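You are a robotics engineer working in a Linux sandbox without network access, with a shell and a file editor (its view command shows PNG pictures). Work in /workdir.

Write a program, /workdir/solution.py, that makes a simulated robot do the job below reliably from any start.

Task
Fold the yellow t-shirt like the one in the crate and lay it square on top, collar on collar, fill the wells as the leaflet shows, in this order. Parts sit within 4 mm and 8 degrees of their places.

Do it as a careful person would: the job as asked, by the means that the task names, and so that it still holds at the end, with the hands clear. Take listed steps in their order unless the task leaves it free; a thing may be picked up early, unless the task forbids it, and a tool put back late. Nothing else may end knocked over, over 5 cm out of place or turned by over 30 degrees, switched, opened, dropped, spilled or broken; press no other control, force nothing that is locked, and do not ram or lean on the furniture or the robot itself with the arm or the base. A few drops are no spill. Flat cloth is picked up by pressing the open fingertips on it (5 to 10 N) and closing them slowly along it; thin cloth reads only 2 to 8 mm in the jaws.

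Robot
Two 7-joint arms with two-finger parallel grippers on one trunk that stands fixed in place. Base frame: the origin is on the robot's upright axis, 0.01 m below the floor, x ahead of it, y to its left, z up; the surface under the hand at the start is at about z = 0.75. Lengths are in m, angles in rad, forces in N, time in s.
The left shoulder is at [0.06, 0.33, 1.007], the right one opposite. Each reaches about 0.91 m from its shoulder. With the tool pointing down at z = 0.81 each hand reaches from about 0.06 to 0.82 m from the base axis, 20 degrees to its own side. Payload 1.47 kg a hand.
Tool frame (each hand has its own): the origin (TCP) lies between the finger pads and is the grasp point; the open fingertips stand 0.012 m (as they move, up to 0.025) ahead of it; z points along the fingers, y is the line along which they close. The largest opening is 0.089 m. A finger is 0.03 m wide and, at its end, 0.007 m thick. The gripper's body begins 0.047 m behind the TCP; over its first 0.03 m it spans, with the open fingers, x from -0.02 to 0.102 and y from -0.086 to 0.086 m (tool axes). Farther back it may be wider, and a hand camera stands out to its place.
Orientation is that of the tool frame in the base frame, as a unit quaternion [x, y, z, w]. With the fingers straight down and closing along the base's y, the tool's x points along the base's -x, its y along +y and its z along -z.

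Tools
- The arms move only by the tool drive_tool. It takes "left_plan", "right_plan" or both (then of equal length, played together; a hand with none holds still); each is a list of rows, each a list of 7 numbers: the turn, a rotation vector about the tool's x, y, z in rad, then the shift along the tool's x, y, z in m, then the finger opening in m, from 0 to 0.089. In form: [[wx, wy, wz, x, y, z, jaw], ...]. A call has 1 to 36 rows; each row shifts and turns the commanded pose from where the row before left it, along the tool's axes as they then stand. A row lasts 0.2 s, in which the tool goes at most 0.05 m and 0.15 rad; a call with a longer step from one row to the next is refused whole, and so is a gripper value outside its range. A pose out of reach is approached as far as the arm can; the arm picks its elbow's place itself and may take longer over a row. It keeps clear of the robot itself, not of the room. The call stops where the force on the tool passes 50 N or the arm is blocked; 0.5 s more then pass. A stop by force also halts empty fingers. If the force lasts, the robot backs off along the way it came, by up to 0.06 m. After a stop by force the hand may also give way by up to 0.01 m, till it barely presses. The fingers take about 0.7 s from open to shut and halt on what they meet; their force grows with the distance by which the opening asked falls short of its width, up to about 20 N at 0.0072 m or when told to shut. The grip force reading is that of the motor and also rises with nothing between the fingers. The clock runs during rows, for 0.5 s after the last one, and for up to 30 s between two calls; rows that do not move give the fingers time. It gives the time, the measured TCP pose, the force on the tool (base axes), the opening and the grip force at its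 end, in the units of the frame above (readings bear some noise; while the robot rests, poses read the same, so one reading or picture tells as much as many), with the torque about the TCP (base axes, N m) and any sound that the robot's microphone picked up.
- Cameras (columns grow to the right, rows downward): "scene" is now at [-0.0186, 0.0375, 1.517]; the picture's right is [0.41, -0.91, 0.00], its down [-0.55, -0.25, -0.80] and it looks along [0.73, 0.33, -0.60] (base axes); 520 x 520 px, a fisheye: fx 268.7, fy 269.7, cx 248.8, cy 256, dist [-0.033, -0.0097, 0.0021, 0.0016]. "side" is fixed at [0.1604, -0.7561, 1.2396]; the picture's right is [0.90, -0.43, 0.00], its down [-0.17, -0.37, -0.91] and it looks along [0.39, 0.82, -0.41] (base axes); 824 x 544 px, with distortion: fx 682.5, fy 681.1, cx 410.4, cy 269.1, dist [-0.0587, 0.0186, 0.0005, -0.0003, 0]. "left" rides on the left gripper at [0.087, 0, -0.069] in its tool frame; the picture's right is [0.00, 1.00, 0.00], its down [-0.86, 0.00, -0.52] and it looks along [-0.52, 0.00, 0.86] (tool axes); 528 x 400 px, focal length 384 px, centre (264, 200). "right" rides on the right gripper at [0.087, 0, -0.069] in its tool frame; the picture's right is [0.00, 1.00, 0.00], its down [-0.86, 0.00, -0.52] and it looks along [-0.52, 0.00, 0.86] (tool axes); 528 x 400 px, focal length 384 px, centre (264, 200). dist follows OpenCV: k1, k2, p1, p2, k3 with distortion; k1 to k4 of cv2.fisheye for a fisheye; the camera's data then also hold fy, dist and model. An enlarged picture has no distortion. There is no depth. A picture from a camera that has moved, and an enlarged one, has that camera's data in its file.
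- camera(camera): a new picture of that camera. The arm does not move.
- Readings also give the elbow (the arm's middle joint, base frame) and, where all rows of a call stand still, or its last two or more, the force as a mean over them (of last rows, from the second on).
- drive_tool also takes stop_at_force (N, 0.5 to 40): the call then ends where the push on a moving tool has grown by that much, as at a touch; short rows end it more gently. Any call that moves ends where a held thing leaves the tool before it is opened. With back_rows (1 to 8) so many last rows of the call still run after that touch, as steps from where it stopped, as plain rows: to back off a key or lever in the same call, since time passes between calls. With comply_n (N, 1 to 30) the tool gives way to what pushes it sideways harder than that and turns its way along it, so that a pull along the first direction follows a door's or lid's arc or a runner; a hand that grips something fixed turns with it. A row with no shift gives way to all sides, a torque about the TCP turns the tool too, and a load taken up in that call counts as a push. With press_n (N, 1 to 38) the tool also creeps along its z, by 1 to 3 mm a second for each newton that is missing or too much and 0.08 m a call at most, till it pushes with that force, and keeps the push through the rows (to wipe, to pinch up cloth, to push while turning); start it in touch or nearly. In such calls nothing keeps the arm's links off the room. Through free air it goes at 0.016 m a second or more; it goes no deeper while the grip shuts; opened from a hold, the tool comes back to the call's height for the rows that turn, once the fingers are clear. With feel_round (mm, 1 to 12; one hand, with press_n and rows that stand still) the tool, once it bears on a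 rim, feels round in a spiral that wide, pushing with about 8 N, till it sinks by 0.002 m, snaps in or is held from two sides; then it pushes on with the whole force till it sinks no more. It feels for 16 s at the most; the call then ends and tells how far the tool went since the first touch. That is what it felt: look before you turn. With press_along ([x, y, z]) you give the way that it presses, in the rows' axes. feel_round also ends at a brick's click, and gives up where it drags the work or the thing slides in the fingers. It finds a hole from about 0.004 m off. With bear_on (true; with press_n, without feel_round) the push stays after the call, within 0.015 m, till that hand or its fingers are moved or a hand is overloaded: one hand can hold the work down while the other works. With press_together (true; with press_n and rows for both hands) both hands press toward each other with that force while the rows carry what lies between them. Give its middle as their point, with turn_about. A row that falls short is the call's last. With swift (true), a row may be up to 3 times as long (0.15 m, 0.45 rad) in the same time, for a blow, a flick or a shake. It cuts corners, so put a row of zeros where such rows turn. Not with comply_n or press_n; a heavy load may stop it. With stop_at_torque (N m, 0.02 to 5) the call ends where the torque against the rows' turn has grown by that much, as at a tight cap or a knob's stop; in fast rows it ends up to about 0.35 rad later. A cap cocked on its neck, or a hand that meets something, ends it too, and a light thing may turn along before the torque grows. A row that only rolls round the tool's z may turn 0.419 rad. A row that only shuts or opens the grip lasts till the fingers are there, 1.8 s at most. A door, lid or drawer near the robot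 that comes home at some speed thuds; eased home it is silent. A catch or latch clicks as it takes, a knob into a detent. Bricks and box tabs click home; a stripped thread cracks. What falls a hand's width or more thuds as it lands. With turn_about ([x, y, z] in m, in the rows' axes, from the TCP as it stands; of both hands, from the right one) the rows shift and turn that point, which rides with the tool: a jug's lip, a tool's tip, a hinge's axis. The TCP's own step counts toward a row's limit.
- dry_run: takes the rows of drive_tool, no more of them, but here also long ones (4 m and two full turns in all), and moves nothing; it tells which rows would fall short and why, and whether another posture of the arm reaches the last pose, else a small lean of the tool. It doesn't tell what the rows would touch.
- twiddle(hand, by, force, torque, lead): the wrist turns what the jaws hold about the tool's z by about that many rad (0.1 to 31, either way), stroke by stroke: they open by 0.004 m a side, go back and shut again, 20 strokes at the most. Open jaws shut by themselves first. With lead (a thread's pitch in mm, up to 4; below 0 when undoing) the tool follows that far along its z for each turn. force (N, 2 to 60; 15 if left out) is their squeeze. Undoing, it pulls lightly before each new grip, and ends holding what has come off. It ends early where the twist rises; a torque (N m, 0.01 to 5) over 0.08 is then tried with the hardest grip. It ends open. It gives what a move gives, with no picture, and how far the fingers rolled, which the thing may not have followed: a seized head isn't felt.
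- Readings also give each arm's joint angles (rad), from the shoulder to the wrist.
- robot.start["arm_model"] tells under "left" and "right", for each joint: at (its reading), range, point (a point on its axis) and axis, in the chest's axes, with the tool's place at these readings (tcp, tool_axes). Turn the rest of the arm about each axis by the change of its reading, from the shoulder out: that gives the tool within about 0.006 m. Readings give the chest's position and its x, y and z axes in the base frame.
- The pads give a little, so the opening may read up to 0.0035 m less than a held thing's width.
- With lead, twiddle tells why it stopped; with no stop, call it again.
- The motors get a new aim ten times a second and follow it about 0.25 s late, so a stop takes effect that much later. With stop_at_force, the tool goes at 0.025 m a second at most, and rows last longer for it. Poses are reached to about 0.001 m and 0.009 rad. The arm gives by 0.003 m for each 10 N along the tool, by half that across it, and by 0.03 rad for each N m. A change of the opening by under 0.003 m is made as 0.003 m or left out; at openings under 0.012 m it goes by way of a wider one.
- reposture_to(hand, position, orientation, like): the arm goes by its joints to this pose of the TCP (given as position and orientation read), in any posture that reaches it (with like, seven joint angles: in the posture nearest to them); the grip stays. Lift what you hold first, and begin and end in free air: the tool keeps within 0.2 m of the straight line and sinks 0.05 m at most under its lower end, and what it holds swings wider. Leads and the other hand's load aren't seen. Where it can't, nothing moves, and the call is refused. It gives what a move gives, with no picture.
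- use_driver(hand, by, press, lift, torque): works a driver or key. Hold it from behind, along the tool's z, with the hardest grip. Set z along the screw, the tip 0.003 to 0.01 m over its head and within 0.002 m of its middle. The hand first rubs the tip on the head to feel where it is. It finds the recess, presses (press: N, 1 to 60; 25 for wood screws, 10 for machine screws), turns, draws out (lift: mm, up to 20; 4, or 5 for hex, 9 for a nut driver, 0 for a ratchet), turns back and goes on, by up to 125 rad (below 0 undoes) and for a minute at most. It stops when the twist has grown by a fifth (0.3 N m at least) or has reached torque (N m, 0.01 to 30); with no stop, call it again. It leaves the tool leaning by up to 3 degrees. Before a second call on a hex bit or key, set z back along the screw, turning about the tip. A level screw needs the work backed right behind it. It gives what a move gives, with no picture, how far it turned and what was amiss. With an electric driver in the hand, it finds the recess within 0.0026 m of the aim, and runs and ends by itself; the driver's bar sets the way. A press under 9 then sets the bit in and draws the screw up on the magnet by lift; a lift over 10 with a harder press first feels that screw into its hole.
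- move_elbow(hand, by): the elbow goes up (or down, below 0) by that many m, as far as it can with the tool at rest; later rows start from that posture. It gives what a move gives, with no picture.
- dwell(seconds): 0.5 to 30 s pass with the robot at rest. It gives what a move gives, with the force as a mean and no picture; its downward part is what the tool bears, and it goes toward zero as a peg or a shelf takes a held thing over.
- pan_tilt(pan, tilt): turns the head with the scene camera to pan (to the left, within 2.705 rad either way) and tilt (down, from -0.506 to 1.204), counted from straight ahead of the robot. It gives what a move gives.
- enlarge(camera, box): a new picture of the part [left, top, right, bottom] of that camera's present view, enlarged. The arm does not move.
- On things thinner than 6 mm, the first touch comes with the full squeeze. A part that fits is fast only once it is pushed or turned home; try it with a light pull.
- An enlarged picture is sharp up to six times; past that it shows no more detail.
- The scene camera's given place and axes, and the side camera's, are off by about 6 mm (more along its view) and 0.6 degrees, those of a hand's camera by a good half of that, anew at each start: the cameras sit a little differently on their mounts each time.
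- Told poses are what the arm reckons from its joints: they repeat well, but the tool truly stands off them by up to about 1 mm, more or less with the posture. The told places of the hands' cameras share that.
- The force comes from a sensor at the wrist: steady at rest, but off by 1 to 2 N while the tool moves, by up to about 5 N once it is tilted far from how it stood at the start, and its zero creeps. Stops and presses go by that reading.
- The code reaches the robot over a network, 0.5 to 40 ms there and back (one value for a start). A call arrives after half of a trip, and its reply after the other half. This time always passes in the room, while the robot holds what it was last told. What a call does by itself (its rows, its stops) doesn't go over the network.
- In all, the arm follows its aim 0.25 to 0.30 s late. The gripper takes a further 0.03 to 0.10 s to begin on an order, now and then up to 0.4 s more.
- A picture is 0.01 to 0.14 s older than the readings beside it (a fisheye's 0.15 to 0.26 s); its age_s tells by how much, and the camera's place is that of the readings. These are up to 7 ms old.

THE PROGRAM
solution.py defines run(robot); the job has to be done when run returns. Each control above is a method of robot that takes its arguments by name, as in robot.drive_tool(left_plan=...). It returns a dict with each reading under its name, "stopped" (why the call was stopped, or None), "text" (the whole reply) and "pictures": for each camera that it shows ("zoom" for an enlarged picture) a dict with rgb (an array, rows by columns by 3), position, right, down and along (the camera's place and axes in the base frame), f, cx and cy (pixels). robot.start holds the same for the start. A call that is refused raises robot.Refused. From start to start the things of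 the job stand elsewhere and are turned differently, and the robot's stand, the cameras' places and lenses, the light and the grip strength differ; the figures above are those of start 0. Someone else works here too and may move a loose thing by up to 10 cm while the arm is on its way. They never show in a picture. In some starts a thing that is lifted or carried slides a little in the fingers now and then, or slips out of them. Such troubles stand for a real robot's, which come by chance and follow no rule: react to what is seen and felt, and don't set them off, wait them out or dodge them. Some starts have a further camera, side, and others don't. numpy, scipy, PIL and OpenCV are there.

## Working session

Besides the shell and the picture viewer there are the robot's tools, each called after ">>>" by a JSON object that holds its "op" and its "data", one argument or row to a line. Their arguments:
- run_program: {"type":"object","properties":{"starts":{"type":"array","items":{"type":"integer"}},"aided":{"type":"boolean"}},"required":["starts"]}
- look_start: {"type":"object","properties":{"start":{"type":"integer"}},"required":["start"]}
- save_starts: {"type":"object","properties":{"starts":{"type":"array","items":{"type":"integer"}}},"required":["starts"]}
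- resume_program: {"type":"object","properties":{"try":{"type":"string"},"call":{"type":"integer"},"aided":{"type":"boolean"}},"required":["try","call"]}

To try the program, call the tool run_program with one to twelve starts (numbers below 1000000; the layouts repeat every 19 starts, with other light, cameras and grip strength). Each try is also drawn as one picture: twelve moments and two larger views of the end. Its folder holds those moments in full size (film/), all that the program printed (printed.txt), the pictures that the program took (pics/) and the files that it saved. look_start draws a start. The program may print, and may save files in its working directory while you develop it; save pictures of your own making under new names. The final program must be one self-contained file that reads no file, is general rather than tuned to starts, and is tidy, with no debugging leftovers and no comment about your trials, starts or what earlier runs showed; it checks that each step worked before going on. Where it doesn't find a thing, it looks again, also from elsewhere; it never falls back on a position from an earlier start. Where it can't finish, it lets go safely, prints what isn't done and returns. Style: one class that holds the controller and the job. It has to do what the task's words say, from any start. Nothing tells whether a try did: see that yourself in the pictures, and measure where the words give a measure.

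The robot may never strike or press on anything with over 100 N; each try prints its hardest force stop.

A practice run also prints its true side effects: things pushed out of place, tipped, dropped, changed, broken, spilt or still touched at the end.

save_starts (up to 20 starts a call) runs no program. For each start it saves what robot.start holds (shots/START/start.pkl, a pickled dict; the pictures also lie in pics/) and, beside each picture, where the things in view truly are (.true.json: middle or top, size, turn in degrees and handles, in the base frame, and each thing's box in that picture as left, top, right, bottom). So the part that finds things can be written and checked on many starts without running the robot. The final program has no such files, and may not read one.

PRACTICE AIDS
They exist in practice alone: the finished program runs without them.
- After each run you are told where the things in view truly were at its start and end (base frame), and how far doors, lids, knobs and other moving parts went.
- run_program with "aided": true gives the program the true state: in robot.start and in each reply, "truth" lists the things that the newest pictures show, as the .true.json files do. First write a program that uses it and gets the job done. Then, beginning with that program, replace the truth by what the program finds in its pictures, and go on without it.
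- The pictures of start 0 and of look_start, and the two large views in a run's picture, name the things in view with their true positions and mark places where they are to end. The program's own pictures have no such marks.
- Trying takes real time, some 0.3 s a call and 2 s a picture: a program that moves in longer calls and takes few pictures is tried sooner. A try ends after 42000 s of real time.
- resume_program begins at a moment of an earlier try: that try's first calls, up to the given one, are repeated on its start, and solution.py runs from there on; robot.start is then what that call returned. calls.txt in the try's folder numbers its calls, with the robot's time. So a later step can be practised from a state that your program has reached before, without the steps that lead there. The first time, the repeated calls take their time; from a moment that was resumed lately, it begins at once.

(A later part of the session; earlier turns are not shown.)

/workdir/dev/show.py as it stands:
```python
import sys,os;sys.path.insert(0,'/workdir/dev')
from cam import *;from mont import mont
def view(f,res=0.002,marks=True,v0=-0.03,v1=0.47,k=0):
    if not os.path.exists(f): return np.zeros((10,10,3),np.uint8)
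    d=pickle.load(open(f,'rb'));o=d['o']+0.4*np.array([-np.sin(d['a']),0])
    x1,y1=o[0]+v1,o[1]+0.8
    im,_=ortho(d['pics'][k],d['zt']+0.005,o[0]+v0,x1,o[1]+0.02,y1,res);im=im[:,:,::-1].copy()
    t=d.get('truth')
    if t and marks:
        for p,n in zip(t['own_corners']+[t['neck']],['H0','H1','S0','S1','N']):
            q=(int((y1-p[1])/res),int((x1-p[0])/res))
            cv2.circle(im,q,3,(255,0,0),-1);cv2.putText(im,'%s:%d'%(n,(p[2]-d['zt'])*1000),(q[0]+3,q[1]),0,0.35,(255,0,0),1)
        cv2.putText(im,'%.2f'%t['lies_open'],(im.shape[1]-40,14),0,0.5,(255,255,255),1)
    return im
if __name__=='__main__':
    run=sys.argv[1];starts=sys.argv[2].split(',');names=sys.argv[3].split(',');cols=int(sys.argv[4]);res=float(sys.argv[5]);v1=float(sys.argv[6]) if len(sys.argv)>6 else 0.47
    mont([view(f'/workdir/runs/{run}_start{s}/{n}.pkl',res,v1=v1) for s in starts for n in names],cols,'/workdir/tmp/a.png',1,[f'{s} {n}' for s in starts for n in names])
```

>>> {"op": "run_program", "data": {
  "starts": [5,13,24,8,43,51,62,70,81,27,100,108],
  "aided": true
}}

```text
start 5: the program ran to its end; ended at 111 s after 68 calls; force stops 0; side effects: none; picture: runs/007_start5/film.png
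truly, at the start (base frame, m): yellow t-shirt middle [0.538, 0.395, 0.775], its own corners (two of the hem, then the upper outer ends) [[0.483, 0.374, 0.754], [0.511, 0.419, 0.751], [0.547, 0.361, 0.75], [0.542, 0.541, 0.756]], the middle of its top edge [0.58, 0.431, 0.751], 21% lying open; coffee tin middle [0.506, -0.328, 0.796], turned 65.0 degrees; honey jar middle [0.484, -0.128, 0.781], turned -164.0 degrees; nut tin middle [0.595, -0.529, 0.777], turned 84.0 degrees; soap carton middle [0.477, -0.244, 0.784], turned -68.0 degrees; folded yellow t-shirt middle [0.708, -0.233, 0.767], turned -88.0 degrees; gift crate middle [0.713, -0.282, 0.767], turned -87.0 degrees
truly, at the end (base frame, m): yellow t-shirt middle [0.552, 0.281, 0.759], its own corners (two of the hem, then the upper outer ends) [[0.437, 0.107, 0.763], [0.417, 0.44, 0.761], [0.622, 0.499, 0.752], [0.678, 0.101, 0.755]], the middle of its top edge [0.573, 0.256, 0.75], 55% lying open; coffee tin middle [0.506, -0.328, 0.796], turned 65.0 degrees; honey jar middle [0.484, -0.128, 0.781], turned -164.0 degrees; nut tin middle [0.595, -0.529, 0.777], turned 84.0 degrees; soap carton middle [0.477, -0.244, 0.784], turned -68.0 degrees; folded yellow t-shirt middle [0.708, -0.233, 0.767], turned -88.0 degrees; gift crate middle [0.713, -0.282, 0.767], turned -87.0 degrees

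start 13: the program ran to its end; ended at 117 s after 68 calls; force stops 0; side effects: none; picture: runs/007_start13/film.png
truly, at the start (base frame, m): yellow t-shirt middle [0.67, 0.317, 0.764], its own corners (two of the hem, then the upper outer ends) [[0.611, 0.313, 0.743], [0.65, 0.349, 0.74], [0.669, 0.282, 0.739], [0.715, 0.456, 0.745]], the middle of its top edge [0.72, 0.341, 0.74], 21% lying open; coffee tin middle [0.466, -0.247, 0.785], turned -179.0 degrees; honey jar middle [0.444, -0.131, 0.77], turned -75.0 degrees; nut tin middle [0.41, -0.386, 0.766], turned -109.0 degrees; soap carton middle [0.461, -0.025, 0.773], turned 100.0 degrees; folded yellow t-shirt middle [0.664, -0.228, 0.756], turned -96.0 degrees; gift crate middle [0.663, -0.278, 0.756], turned -95.0 degrees
truly, at the end (base frame, m): yellow t-shirt middle [0.506, 0.454, 0.761], its own corners (two of the hem, then the upper outer ends) [[0.462, 0.484, 0.779], [0.585, 0.442, 0.739], [0.46, 0.525, 0.744], [0.569, 0.382, 0.747]], the middle of its top edge [0.412, 0.426, 0.748], 18% lying open; coffee tin middle [0.466, -0.247, 0.785], turned -179.0 degrees; honey jar middle [0.444, -0.131, 0.77], turned -75.0 degrees; nut tin middle [0.41, -0.386, 0.766], turned -109.0 degrees; soap carton middle [0.461, -0.027, 0.773], turned 100.0 degrees; gift crate middle [0.663, -0.278, 0.756], turned -95.0 degrees; folded yellow t-shirt middle [0.664, -0.228, 0.756], turned -96.0 degrees

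start 24: the program ran to its end; ended at 128 s after 69 calls; force stops 0; side effects: farm tee on the floor; picture: runs/007_start24/film.png
truly, at the start (base frame, m): yellow t-shirt middle [0.538, 0.395, 0.77], its own corners (two of the hem, then the upper outer ends) [[0.483, 0.374, 0.749], [0.511, 0.419, 0.745], [0.547, 0.361, 0.745], [0.542, 0.541, 0.751]], the middle of its top edge [0.58, 0.431, 0.745], 21% lying open; coffee tin middle [0.506, -0.328, 0.791], turned 65.0 degrees; honey jar middle [0.484, -0.128, 0.776], turned -164.0 degrees; nut tin middle [0.595, -0.529, 0.772], turned 84.0 degrees; soap carton middle [0.477, -0.244, 0.779], turned -68.0 degrees; gift crate middle [0.713, -0.282, 0.762], turned -87.0 degrees; folded yellow t-shirt middle [0.708, -0.233, 0.762], turned -88.0 degrees
truly, at the end (base frame, m): yellow t-shirt middle [0.403, 0.351, 0.02], its own corners (two of the hem, then the upper outer ends) [[0.257, 0.447, 0.005], [0.272, 0.317, 0.036], [0.552, 0.265, 0.005], [0.306, 0.318, 0.005]], the middle of its top edge [0.549, 0.335, 0.005], 28% lying open; coffee tin middle [0.506, -0.328, 0.791], turned 65.0 degrees; honey jar middle [0.484, -0.128, 0.776], turned -164.0 degrees; nut tin middle [0.595, -0.529, 0.772], turned 84.0 degrees; soap carton middle [0.477, -0.244, 0.779], turned -68.0 degrees; folded yellow t-shirt middle [0.708, -0.233, 0.762], turned -88.0 degrees; gift crate middle [0.713, -0.282, 0.762], turned -87.0 degrees
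Traceback (most recent call last):
  File "solution.py", line 204, in observe
    m = yellow(at(0 * h + 0.004))
  File "solution.py", line 31, in yellow
    m = np.zeros_like(m); cv2.drawContours(m, [max(cs, key=cv2.contourArea)], -1, 1, -1)
                                               ~~~^^^^^^^^^^^^^^^^^^^^^^^^^
ValueError: max() iterable argument is empty

start 8: the program ran to its end; ended at 114 s after 68 calls; force stops 0; side effects: none; picture: runs/007_start8/film.png
truly, at the start (base frame, m): yellow t-shirt middle [0.677, 0.432, 0.76], its own corners (two of the hem, then the upper outer ends) [[0.619, 0.421, 0.739], [0.654, 0.462, 0.735], [0.68, 0.398, 0.734], [0.706, 0.576, 0.74]], the middle of its top edge [0.724, 0.462, 0.735], 20% lying open; coffee tin middle [0.507, -0.034, 0.781], turned 165.0 degrees; honey jar middle [0.474, -0.312, 0.766], turned 176.0 degrees; nut tin middle [0.489, -0.451, 0.761], turned 61.0 degrees; soap carton middle [0.504, -0.11, 0.768], turned -134.0 degrees; folded yellow t-shirt middle [0.704, -0.153, 0.752], turned -92.0 degrees; gift crate middle [0.706, -0.203, 0.751], turned -91.0 degrees
truly, at the end (base frame, m): yellow t-shirt middle [0.574, 0.538, 0.756], its own corners (two of the hem, then the upper outer ends) [[0.735, 0.537, 0.735], [0.469, 0.565, 0.752], [0.567, 0.575, 0.75], [0.539, 0.473, 0.759]], the middle of its top edge [0.61, 0.501, 0.739], 22% lying open; coffee tin middle [0.507, -0.034, 0.781], turned 165.0 degrees; honey jar middle [0.474, -0.312, 0.766], turned 176.0 degrees; nut tin middle [0.489, -0.451, 0.761], turned 61.0 degrees; soap carton middle [0.504, -0.11, 0.768], turned -134.0 degrees; gift crate middle [0.706, -0.203, 0.751], turned -91.0 degrees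; folded yellow t-shirt middle [0.704, -0.153, 0.752], turned -92.0 degrees

start 43: the program ran to its end; ended at 121 s after 68 calls; force stops 0; side effects: none; picture: runs/007_start43/film.png
truly, at the start (base frame, m): yellow t-shirt middle [0.538, 0.395, 0.768], its own corners (two of the hem, then the upper outer ends) [[0.483, 0.374, 0.747], [0.511, 0.419, 0.743], [0.547, 0.361, 0.743], [0.542, 0.541, 0.749]], the middle of its top edge [0.58, 0.431, 0.743], 21% lying open; coffee tin middle [0.506, -0.328, 0.789], turned 65.0 degrees; honey jar middle [0.484, -0.128, 0.774], turned -164.0 degrees; nut tin middle [0.595, -0.529, 0.77], turned 84.0 degrees; soap carton middle [0.477, -0.244, 0.777], turned -68.0 degrees; gift crate middle [0.713, -0.282, 0.76], turned -87.0 degrees; folded yellow t-shirt middle [0.708, -0.233, 0.76], turned -88.0 degrees
truly, at the end (base frame, m): yellow t-shirt middle [0.47, 0.369, 0.752], its own corners (two of the hem, then the upper outer ends) [[0.505, 0.292, 0.748], [0.464, 0.448, 0.748], [0.565, 0.502, 0.76], [0.554, 0.165, 0.763]], the middle of its top edge [0.637, 0.363, 0.743], 45% lying open; coffee tin middle [0.506, -0.328, 0.789], turned 65.0 degrees; honey jar middle [0.484, -0.128, 0.774], turned -164.0 degrees; nut tin middle [0.595, -0.529, 0.77], turned 84.0 degrees; soap carton middle [0.477, -0.244, 0.777], turned -68.0 degrees; folded yellow t-shirt middle [0.708, -0.233, 0.76], turned -88.0 degrees; gift crate middle [0.713, -0.282, 0.76], turned -87.0 degrees

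start 51: the program ran to its end; ended at 116 s after 68 calls; force stops 0; side effects: none; picture: runs/007_start51/film.png
truly, at the start (base frame, m): yellow t-shirt middle [0.67, 0.317, 0.764], its own corners (two of the hem, then the upper outer ends) [[0.611, 0.313, 0.743], [0.65, 0.349, 0.74], [0.669, 0.282, 0.739], [0.715, 0.456, 0.745]], the middle of its top edge [0.72, 0.341, 0.74], 21% lying open; coffee tin middle [0.466, -0.247, 0.785], turned -179.0 degrees; honey jar middle [0.444, -0.131, 0.77], turned -75.0 degrees; nut tin middle [0.41, -0.386, 0.766], turned -109.0 degrees; soap carton middle [0.461, -0.025, 0.773], turned 100.0 degrees; folded yellow t-shirt middle [0.664, -0.228, 0.756], turned -96.0 degrees; gift crate middle [0.663, -0.278, 0.756], turned -95.0 degrees
truly, at the end (base frame, m): yellow t-shirt middle [0.545, 0.281, 0.748], its own corners (two of the hem, then the upper outer ends) [[0.499, 0.095, 0.74], [0.704, 0.267, 0.747], [0.429, 0.504, 0.735], [0.572, 0.105, 0.741]], the middle of its top edge [0.606, 0.389, 0.74], 43% lying open; coffee tin middle [0.466, -0.247, 0.785], turned -179.0 degrees; honey jar middle [0.444, -0.131, 0.77], turned -75.0 degrees; nut tin middle [0.41, -0.386, 0.766], turned -109.0 degrees; soap carton middle [0.461, -0.025, 0.773], turned 100.0 degrees; gift crate middle [0.663, -0.278, 0.756], turned -95.0 degrees; folded yellow t-shirt middle [0.664, -0.228, 0.756], turned -96.0 degrees

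start 62: the program ran to its end; ended at 92 s after 51 calls; force stops 0; side effects: farm tee on the floor; picture: runs/007_start62/film.png
truly, at the start (base frame, m): yellow t-shirt middle [0.538, 0.395, 0.776], its own corners (two of the hem, then the upper outer ends) [[0.483, 0.374, 0.755], [0.511, 0.419, 0.751], [0.547, 0.361, 0.75], [0.542, 0.541, 0.756]], the middle of its top edge [0.58, 0.431, 0.751], 21% lying open; coffee tin middle [0.506, -0.328, 0.797], turned 65.0 degrees; honey jar middle [0.484, -0.128, 0.782], turned -164.0 degrees; nut tin middle [0.595, -0.529, 0.777], turned 84.0 degrees; soap carton middle [0.477, -0.244, 0.784], turned -68.0 degrees; folded yellow t-shirt middle [0.708, -0.233, 0.768], turned -88.0 degrees; gift crate middle [0.713, -0.282, 0.767], turned -87.0 degrees
truly, at the end (base frame, m): yellow t-shirt middle [0.356, 0.459, 0.032], its own corners (two of the hem, then the upper outer ends) [[0.404, 0.563, 0.012], [0.354, 0.368, 0.049], [0.287, 0.345, 0.01], [0.444, 0.438, 0.01]], the middle of its top edge [0.275, 0.464, 0.012], 20% lying open; coffee tin middle [0.506, -0.328, 0.797], turned 65.0 degrees; honey jar middle [0.484, -0.128, 0.782], turned -164.0 degrees; nut tin middle [0.595, -0.529, 0.777], turned 84.0 degrees; soap carton middle [0.477, -0.244, 0.784], turned -68.0 degrees; folded yellow t-shirt middle [0.708, -0.233, 0.768], turned -88.0 degrees; gift crate middle [0.713, -0.282, 0.767], turned -87.0 degrees
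Traceback (most recent call last):
  File "solution.py", line 204, in observe
    m = yellow(at(0 * h + 0.004))
  File "solution.py", line 31, in yellow
    m = np.zeros_like(m); cv2.drawContours(m, [max(cs, key=cv2.contourArea)], -1, 1, -1)
                                               ~~~^^^^^^^^^^^^^^^^^^^^^^^^^
ValueError: max() iterable argument is empty

start 70: the program ran to its end; ended at 128 s after 68 calls; force stops 0; side effects: none; picture: runs/007_start70/film.png
truly, at the start (base frame, m): yellow t-shirt middle [0.67, 0.317, 0.767], its own corners (two of the hem, then the upper outer ends) [[0.611, 0.313, 0.746], [0.65, 0.349, 0.742], [0.669, 0.282, 0.742], [0.715, 0.456, 0.748]], the middle of its top edge [0.72, 0.341, 0.742], 21% lying open; coffee tin middle [0.466, -0.247, 0.788], turned -179.0 degrees; honey jar middle [0.444, -0.131, 0.773], turned -75.0 degrees; nut tin middle [0.41, -0.386, 0.768], turned -109.0 degrees; soap carton middle [0.461, -0.025, 0.775], turned 100.0 degrees; folded yellow t-shirt middle [0.664, -0.228, 0.759], turned -96.0 degrees; gift crate middle [0.663, -0.278, 0.758], turned -95.0 degrees; leaflet middle [0.961, -0.192, 0.873], turned -100.0 degrees
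truly, at the end (base frame, m): yellow t-shirt middle [0.583, 0.334, 0.75], its own corners (two of the hem, then the upper outer ends) [[0.47, 0.194, 0.754], [0.481, 0.494, 0.79], [0.706, 0.478, 0.742], [0.681, 0.178, 0.742]], the middle of its top edge [0.544, 0.333, 0.742], 52% lying open; coffee tin middle [0.466, -0.247, 0.788], turned -179.0 degrees; honey jar middle [0.444, -0.131, 0.773], turned -75.0 degrees; nut tin middle [0.41, -0.386, 0.768], turned -109.0 degrees; soap carton middle [0.461, -0.025, 0.775], turned 100.0 degrees; gift crate middle [0.663, -0.278, 0.758], turned -95.0 degrees; folded yellow t-shirt middle [0.664, -0.228, 0.759], turned -96.0 degrees

start 81: the program ran to its end; ended at 140 s after 70 calls; force stops 0; side effects: none; picture: runs/007_start81/film.png
truly, at the start (base frame, m): yellow t-shirt middle [0.538, 0.395, 0.767], its own corners (two of the hem, then the upper outer ends) [[0.483, 0.374, 0.747], [0.511, 0.419, 0.743], [0.547, 0.361, 0.742], [0.542, 0.541, 0.748]], the middle of its top edge [0.58, 0.431, 0.743], 21% lying open; coffee tin middle [0.506, -0.328, 0.788], turned 65.0 degrees; honey jar middle [0.484, -0.128, 0.773], turned -164.0 degrees; nut tin middle [0.595, -0.529, 0.769], turned 84.0 degrees; soap carton middle [0.477, -0.244, 0.776], turned -68.0 degrees; gift crate middle [0.713, -0.282, 0.759], turned -87.0 degrees; folded yellow t-shirt middle [0.708, -0.233, 0.759], turned -88.0 degrees
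truly, at the end (base frame, m): yellow t-shirt middle [0.498, 0.299, 0.758], its own corners (two of the hem, then the upper outer ends) [[0.534, 0.147, 0.759], [0.628, 0.373, 0.743], [0.57, 0.454, 0.742], [0.49, 0.071, 0.748]], the middle of its top edge [0.491, 0.251, 0.743], 29% lying open; coffee tin middle [0.506, -0.328, 0.788], turned 65.0 degrees; honey jar middle [0.484, -0.128, 0.773], turned -164.0 degrees; nut tin middle [0.595, -0.529, 0.769], turned 84.0 degrees; soap carton middle [0.477, -0.244, 0.776], turned -68.0 degrees; folded yellow t-shirt middle [0.708, -0.233, 0.759], turned -88.0 degrees; gift crate middle [0.713, -0.282, 0.759], turned -87.0 degrees

start 27: the program ran to its end; ended at 103 s after 61 calls; force stops 0; side effects: none; picture: runs/007_start27/film.png
truly, at the start (base frame, m): yellow t-shirt middle [0.677, 0.432, 0.768], its own corners (two of the hem, then the upper outer ends) [[0.619, 0.421, 0.748], [0.654, 0.462, 0.744], [0.68, 0.398, 0.743], [0.706, 0.576, 0.749]], the middle of its top edge [0.724, 0.462, 0.744], 20% lying open; coffee tin middle [0.507, -0.034, 0.789], turned 165.0 degrees; honey jar middle [0.474, -0.312, 0.774], turned 176.0 degrees; nut tin middle [0.489, -0.451, 0.77], turned 61.0 degrees; soap carton middle [0.504, -0.11, 0.777], turned -134.0 degrees; gift crate middle [0.706, -0.203, 0.76], turned -91.0 degrees; folded yellow t-shirt middle [0.704, -0.153, 0.76], turned -92.0 degrees
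truly, at the end (base frame, m): yellow t-shirt middle [0.483, 0.617, 0.755], its own corners (two of the hem, then the upper outer ends) [[0.42, 0.445, 0.721], [0.6, 0.676, 0.744], [0.463, 0.682, 0.767], [0.381, 0.587, 0.667]], the middle of its top edge [0.505, 0.552, 0.788], 23% lying open; coffee tin middle [0.507, -0.034, 0.789], turned 165.0 degrees; honey jar middle [0.474, -0.312, 0.774], turned 176.0 degrees; nut tin middle [0.489, -0.451, 0.77], turned 61.0 degrees; soap carton middle [0.504, -0.11, 0.777], turned -134.0 degrees; gift crate middle [0.706, -0.203, 0.76], turned -91.0 degrees; folded yellow t-shirt middle [0.704, -0.153, 0.76], turned -92.0 degrees

start 100: the program ran to its end; ended at 126 s after 68 calls; force stops 0; side effects: none; picture: runs/007_start100/film.png
truly, at the start (base frame, m): yellow t-shirt middle [0.538, 0.395, 0.768], its own corners (two of the hem, then the upper outer ends) [[0.483, 0.374, 0.747], [0.511, 0.419, 0.743], [0.547, 0.361, 0.743], [0.542, 0.541, 0.749]], the middle of its top edge [0.58, 0.431, 0.743], 21% lying open; coffee tin middle [0.506, -0.328, 0.789], turned 65.0 degrees; honey jar middle [0.484, -0.128, 0.774], turned -164.0 degrees; nut tin middle [0.595, -0.529, 0.769], turned 84.0 degrees; soap carton middle [0.477, -0.244, 0.776], turned -68.0 degrees; gift crate middle [0.713, -0.282, 0.759], turned -87.0 degrees; folded yellow t-shirt middle [0.708, -0.233, 0.76], turned -88.0 degrees
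truly, at the end (base frame, m): yellow t-shirt middle [0.474, 0.287, 0.751], its own corners (two of the hem, then the upper outer ends) [[0.43, 0.091, 0.743], [0.432, 0.388, 0.747], [0.544, 0.483, 0.772], [0.58, 0.103, 0.755]], the middle of its top edge [0.563, 0.337, 0.743], 45% lying open; coffee tin middle [0.506, -0.328, 0.789], turned 65.0 degrees; honey jar middle [0.484, -0.128, 0.774], turned -164.0 degrees; nut tin middle [0.595, -0.529, 0.769], turned 84.0 degrees; soap carton middle [0.477, -0.244, 0.776], turned -68.0 degrees; folded yellow t-shirt middle [0.708, -0.233, 0.76], turned -88.0 degrees; gift crate middle [0.713, -0.282, 0.759], turned -87.0 degrees

start 108: the program ran to its end; ended at 128 s after 68 calls; force stops 0; side effects: none; picture: runs/007_start108/film.png
truly, at the start (base frame, m): yellow t-shirt middle [0.67, 0.317, 0.761], its own corners (two of the hem, then the upper outer ends) [[0.611, 0.313, 0.74], [0.65, 0.349, 0.736], [0.669, 0.282, 0.735], [0.715, 0.456, 0.741]], the middle of its top edge [0.72, 0.341, 0.736], 21% lying open; coffee tin middle [0.466, -0.247, 0.782], turned -179.0 degrees; honey jar middle [0.444, -0.131, 0.767], turned -75.0 degrees; nut tin middle [0.41, -0.386, 0.762], turned -109.0 degrees; soap carton middle [0.461, -0.025, 0.769], turned 100.0 degrees; folded yellow t-shirt middle [0.664, -0.228, 0.753], turned -96.0 degrees; gift crate middle [0.663, -0.278, 0.752], turned -95.0 degrees
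truly, at the end (base frame, m): yellow t-shirt middle [0.558, 0.383, 0.748], its own corners (two of the hem, then the upper outer ends) [[0.492, 0.299, 0.741], [0.495, 0.515, 0.761], [0.666, 0.497, 0.735], [0.595, 0.188, 0.735]], the middle of its top edge [0.512, 0.391, 0.736], 40% lying open; coffee tin middle [0.466, -0.247, 0.782], turned -179.0 degrees; honey jar middle [0.444, -0.131, 0.767], turned -75.0 degrees; nut tin middle [0.41, -0.386, 0.762], turned -109.0 degrees; soap carton middle [0.461, -0.025, 0.769], turned 100.0 degrees; gift crate middle [0.663, -0.278, 0.752], turned -95.0 degrees; folded yellow t-shirt middle [0.664, -0.228, 0.753], turned -96.0 degrees
```

```bash
cd /workdir; for d in runs/007_*; do echo $d $(tail -1 $d/log.txt | cut -c1-12) $(grep -c 'w 0.0 ' $d/log.txt) $(grep -c None $d/log.txt) $(grep STOP $d/log.txt); done; cut -c1-150 runs/007_start62/log.txt | grep -v centre | head -28; python3 dev/show.py 007 5,13,24,8,43,51,62,70,81,27,100,108 s1,s2,s3,s4 8 0.003 0.58
```

```text
runs/007_start100 [821|126.4] 0 0
runs/007_start108 [824|127.8] 0 0
runs/007_start13 [806|117.1] 4 0 [412|70.9] STOP stopped in row 11 (left hand): the held thing left the tool; the commanded pose is now the [726|99.6] STOP stopped in row 17 (right hand): the held thing left the tool; the commanded pose is now th
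runs/007_start24 ValueError: 0 0
runs/007_start27 [680|103.3] 0 1
runs/007_start43 [733|121.3] 0 0
runs/007_start5 [664|111.2] 0 0
runs/007_start51 [738|116.0] 0 0
runs/007_start62 ValueError: 0 0
runs/007_start70 [817|128.5] 0 0
runs/007_start8 [730|114.1] 2 0 [661|97.3] STOP stopped in row 11 (right hand): the held thing left the tool; the commanded pose is now th
runs/007_start81 [849|139.6] 0 0
[3|3.3] right [-0.742, -0.815, 0.429, 2.342, 0.438, 1.299, -0.457]
[5|6.4] left [-0.607, -0.579, 0.405, 2.197, 0.394, 0.976, -0.342]
[6|7.8] nips {'left': (array([0.636, 0.159]), array([-0.1,  0. ]))}
[30|12.1] left [0.5399, 0.5311, 0.7799] F [0.3, 0.0, 1.7] w 0.0604 0.3
[52|13.7] left [0.5396, 0.5309, 0.7811] F [-0.2, -0.4, 0.1] w 0.002 24.4
[97|18.3] left [0.5593, 0.016, 0.7902] F [-0.3, -0.3, 0.0] w 0.002 24.0
[112|28.9] nips {'right': (array([0.128, 0.142]), array([1.6, 0. ])), 'left': (array([0.644, 0.101]), array([1.81, 0.  ]))}
[141|37.2] right [0.5493, 0.0231, 0.775] F [0.0, 0.3, 0.7] w 0.0502 0.4
[141|37.2] left [0.4827, 0.5366, 0.7753] F [-0.4, 0.0, 1.0] w 0.0505 0.1
[218|43.4] right [0.5498, 0.0237, 0.7763] F [-0.1, 0.8, 3.4] w 0.0036 23.7
[218|43.4] left [0.4821, 0.5366, 0.7768] F [-0.2, -0.5, 4.3] w 0.004 4.8
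[273|47.9] left [0.223, 0.5305, 1.1957] F [0.3, 0.1, -0.5] w 0.004 4.2
[273|47.9] right [0.2521, 0.0057, 1.197] F [-0.1, 1.3, -0.2] w 0.0036 23.6
[304|50.8] left [0.3991, 0.5442, 0.7956] F [0.1, 0.3, -0.4] w 0.0036 4.2
[304|50.8] right [0.426, 0.0184, 0.7965] F [-0.3, 0.8, 0.0] w 0.0033 23.8
[326|63.7] nips {'right': (array([0.174, 0.018]), array([0.93, 0.  ])), 'left': (array([0.491, 0.171]), array([0.44, 0.  ]))}
[370|70.2] right [0.4233, 0.0626, 0.7736] F [-0.1, -0.1, 0.4] w 0.0485 0.3
[370|70.2] left [0.5597, 0.3875, 0.7808] F [-0.8, 0.4, 2.2] w 0.0502 0.0
[417|72.4] right [0.4235, 0.0635, 0.7755] F [0.6, 0.7, 3.5] w 0.0043 24.3
[417|72.4] left [0.5597, 0.3872, 0.7827] F [-1.1, -0.1, 5.9] w 0.0096 22.4
[524|76.3] left [0.2236, 0.503, 1.2079] F [1.9, -27.4, 0.8] w 0.0079 19.6
[524|76.3] right [0.2469, 0.0301, 1.2045] F [-1.9, 28.4, -1.7] w 0.0036 24.2
[593|79.9] left [0.3961, 0.5327, 0.7967] F [2.4, -23.0, 2.2] w 0.0079 19.1
[593|79.9] right [0.4211, 0.0398, 0.7993] F [-1.5, 24.2, -1.3] w 0.0026 23.5
Traceback (most recent call last):
  File "solution.py", line 322, in run
    _run(robot)
    ~~~~^^^^^^^
```

View /workdir/tmp/a.png

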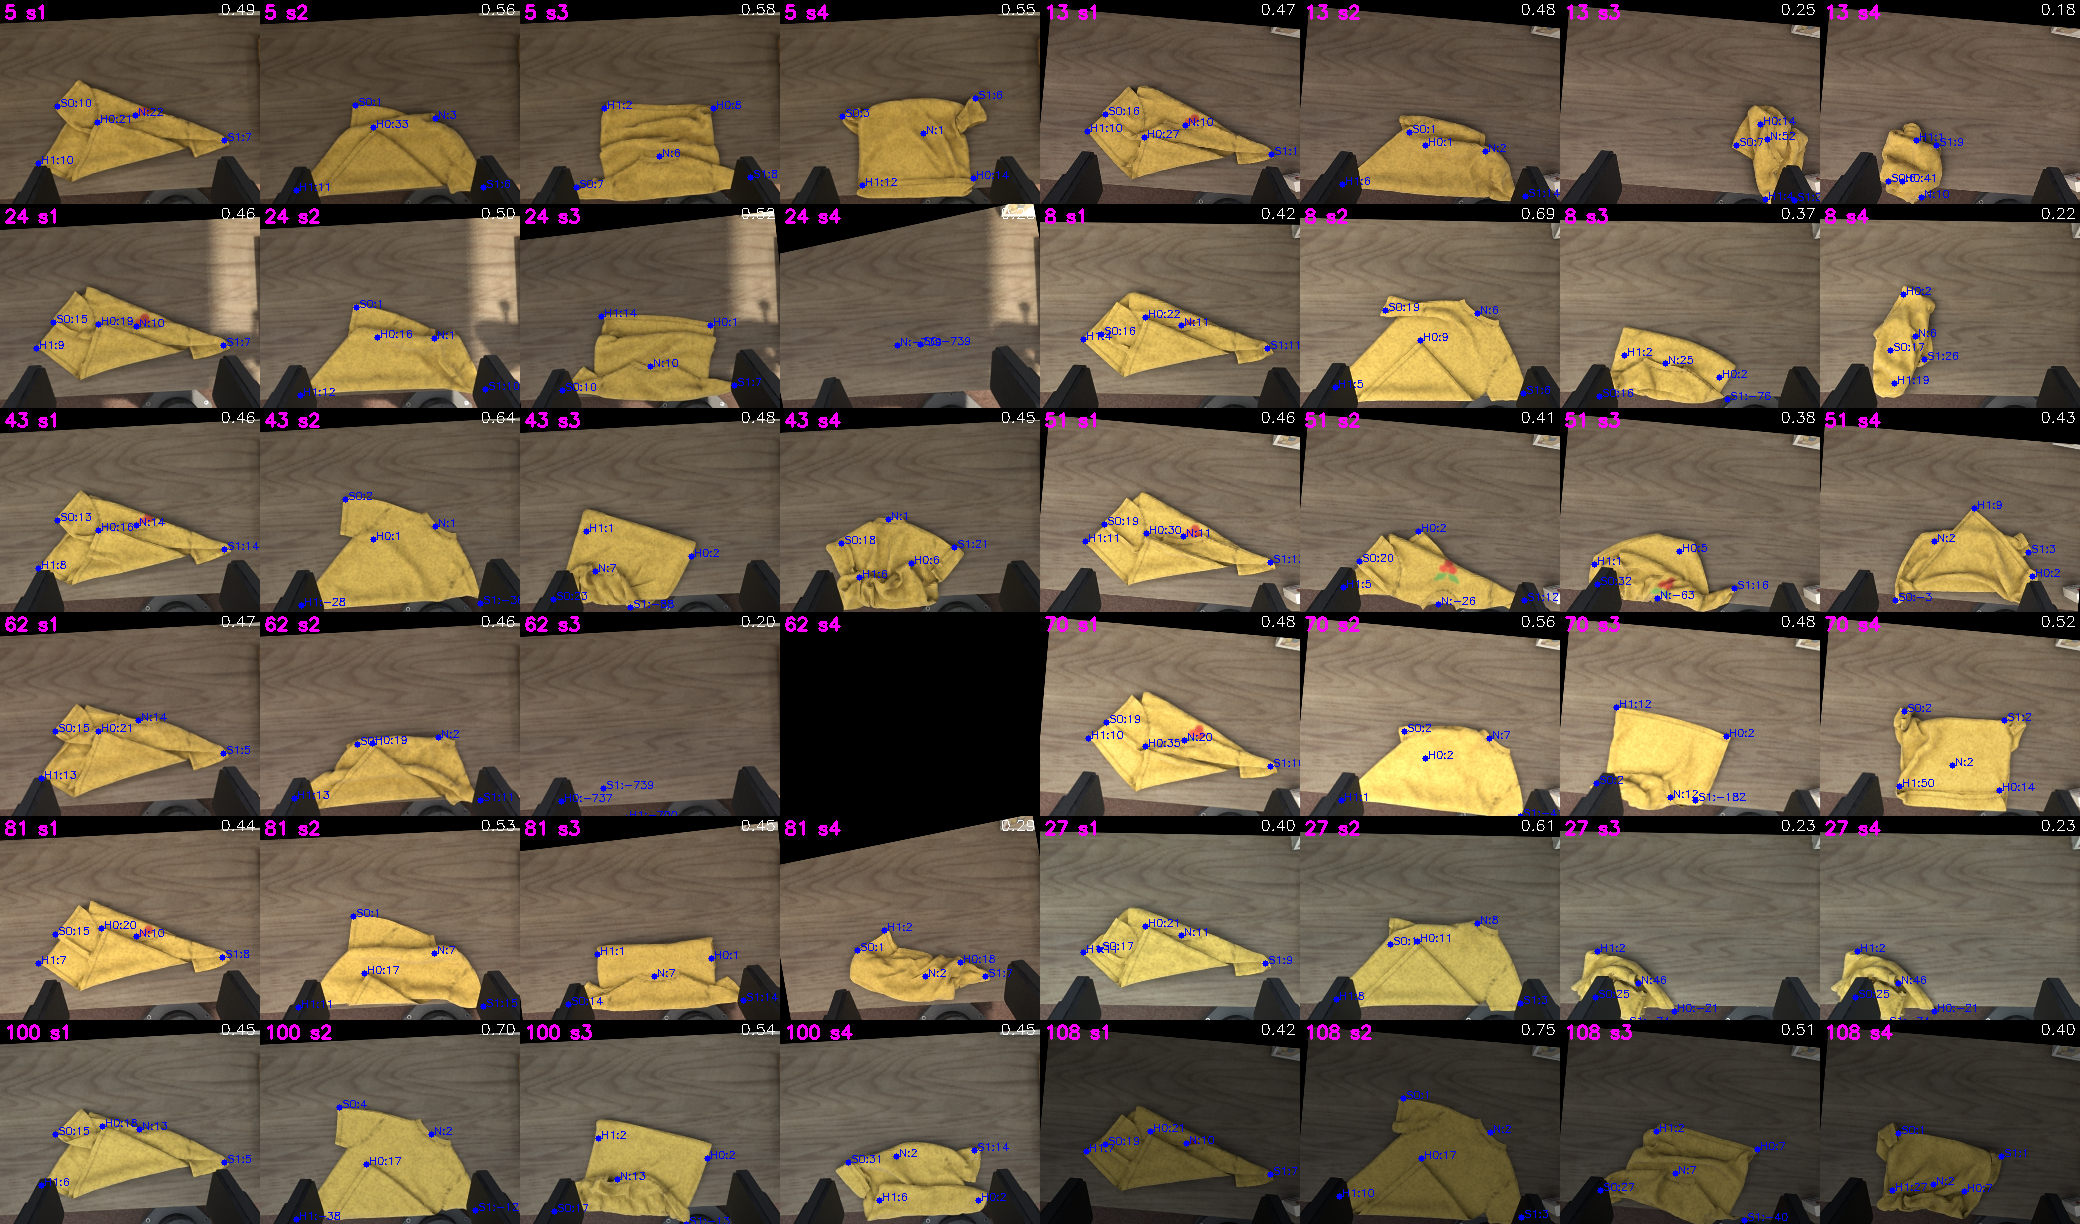

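```bash
cd /workdir; ls; ls runs | head -100; wc dev/*.py
```

```text
dev
pics
runs
shots
solution.py
start0
tmp
002_start4
003_start2
004_start12
004_start2
004_start8
005_start11
005_start12
005_start13
005_start15
005_start16
005_start18
005_start24
005_start27
005_start3
005_start30
005_start5
005_start8
006_start100
006_start108
006_start13
006_start24
006_start32
006_start43
006_start5
006_start51
006_start62
006_start70
006_start81
006_start89
007_start100
007_start108
007_start13
007_start24
007_start27
007_start43
007_start5
007_start51
007_start62
007_start70
007_start8
007_start81
  212  1630 11570 dev/base.py
   59   495  3164 dev/cam.py
   21   116  1217 dev/e1.py
   26   175  1566 dev/e2.py
   25   245  1630 dev/e3.py
   29   248  1570 dev/e4.py
   44   392  2679 dev/e5.py
   16    57   869 dev/mont.py
   17    58  1178 dev/show.py
   11    27   307 dev/tail.py
    6    16   179 dev/truth.py
  466  3459 25929 total
```

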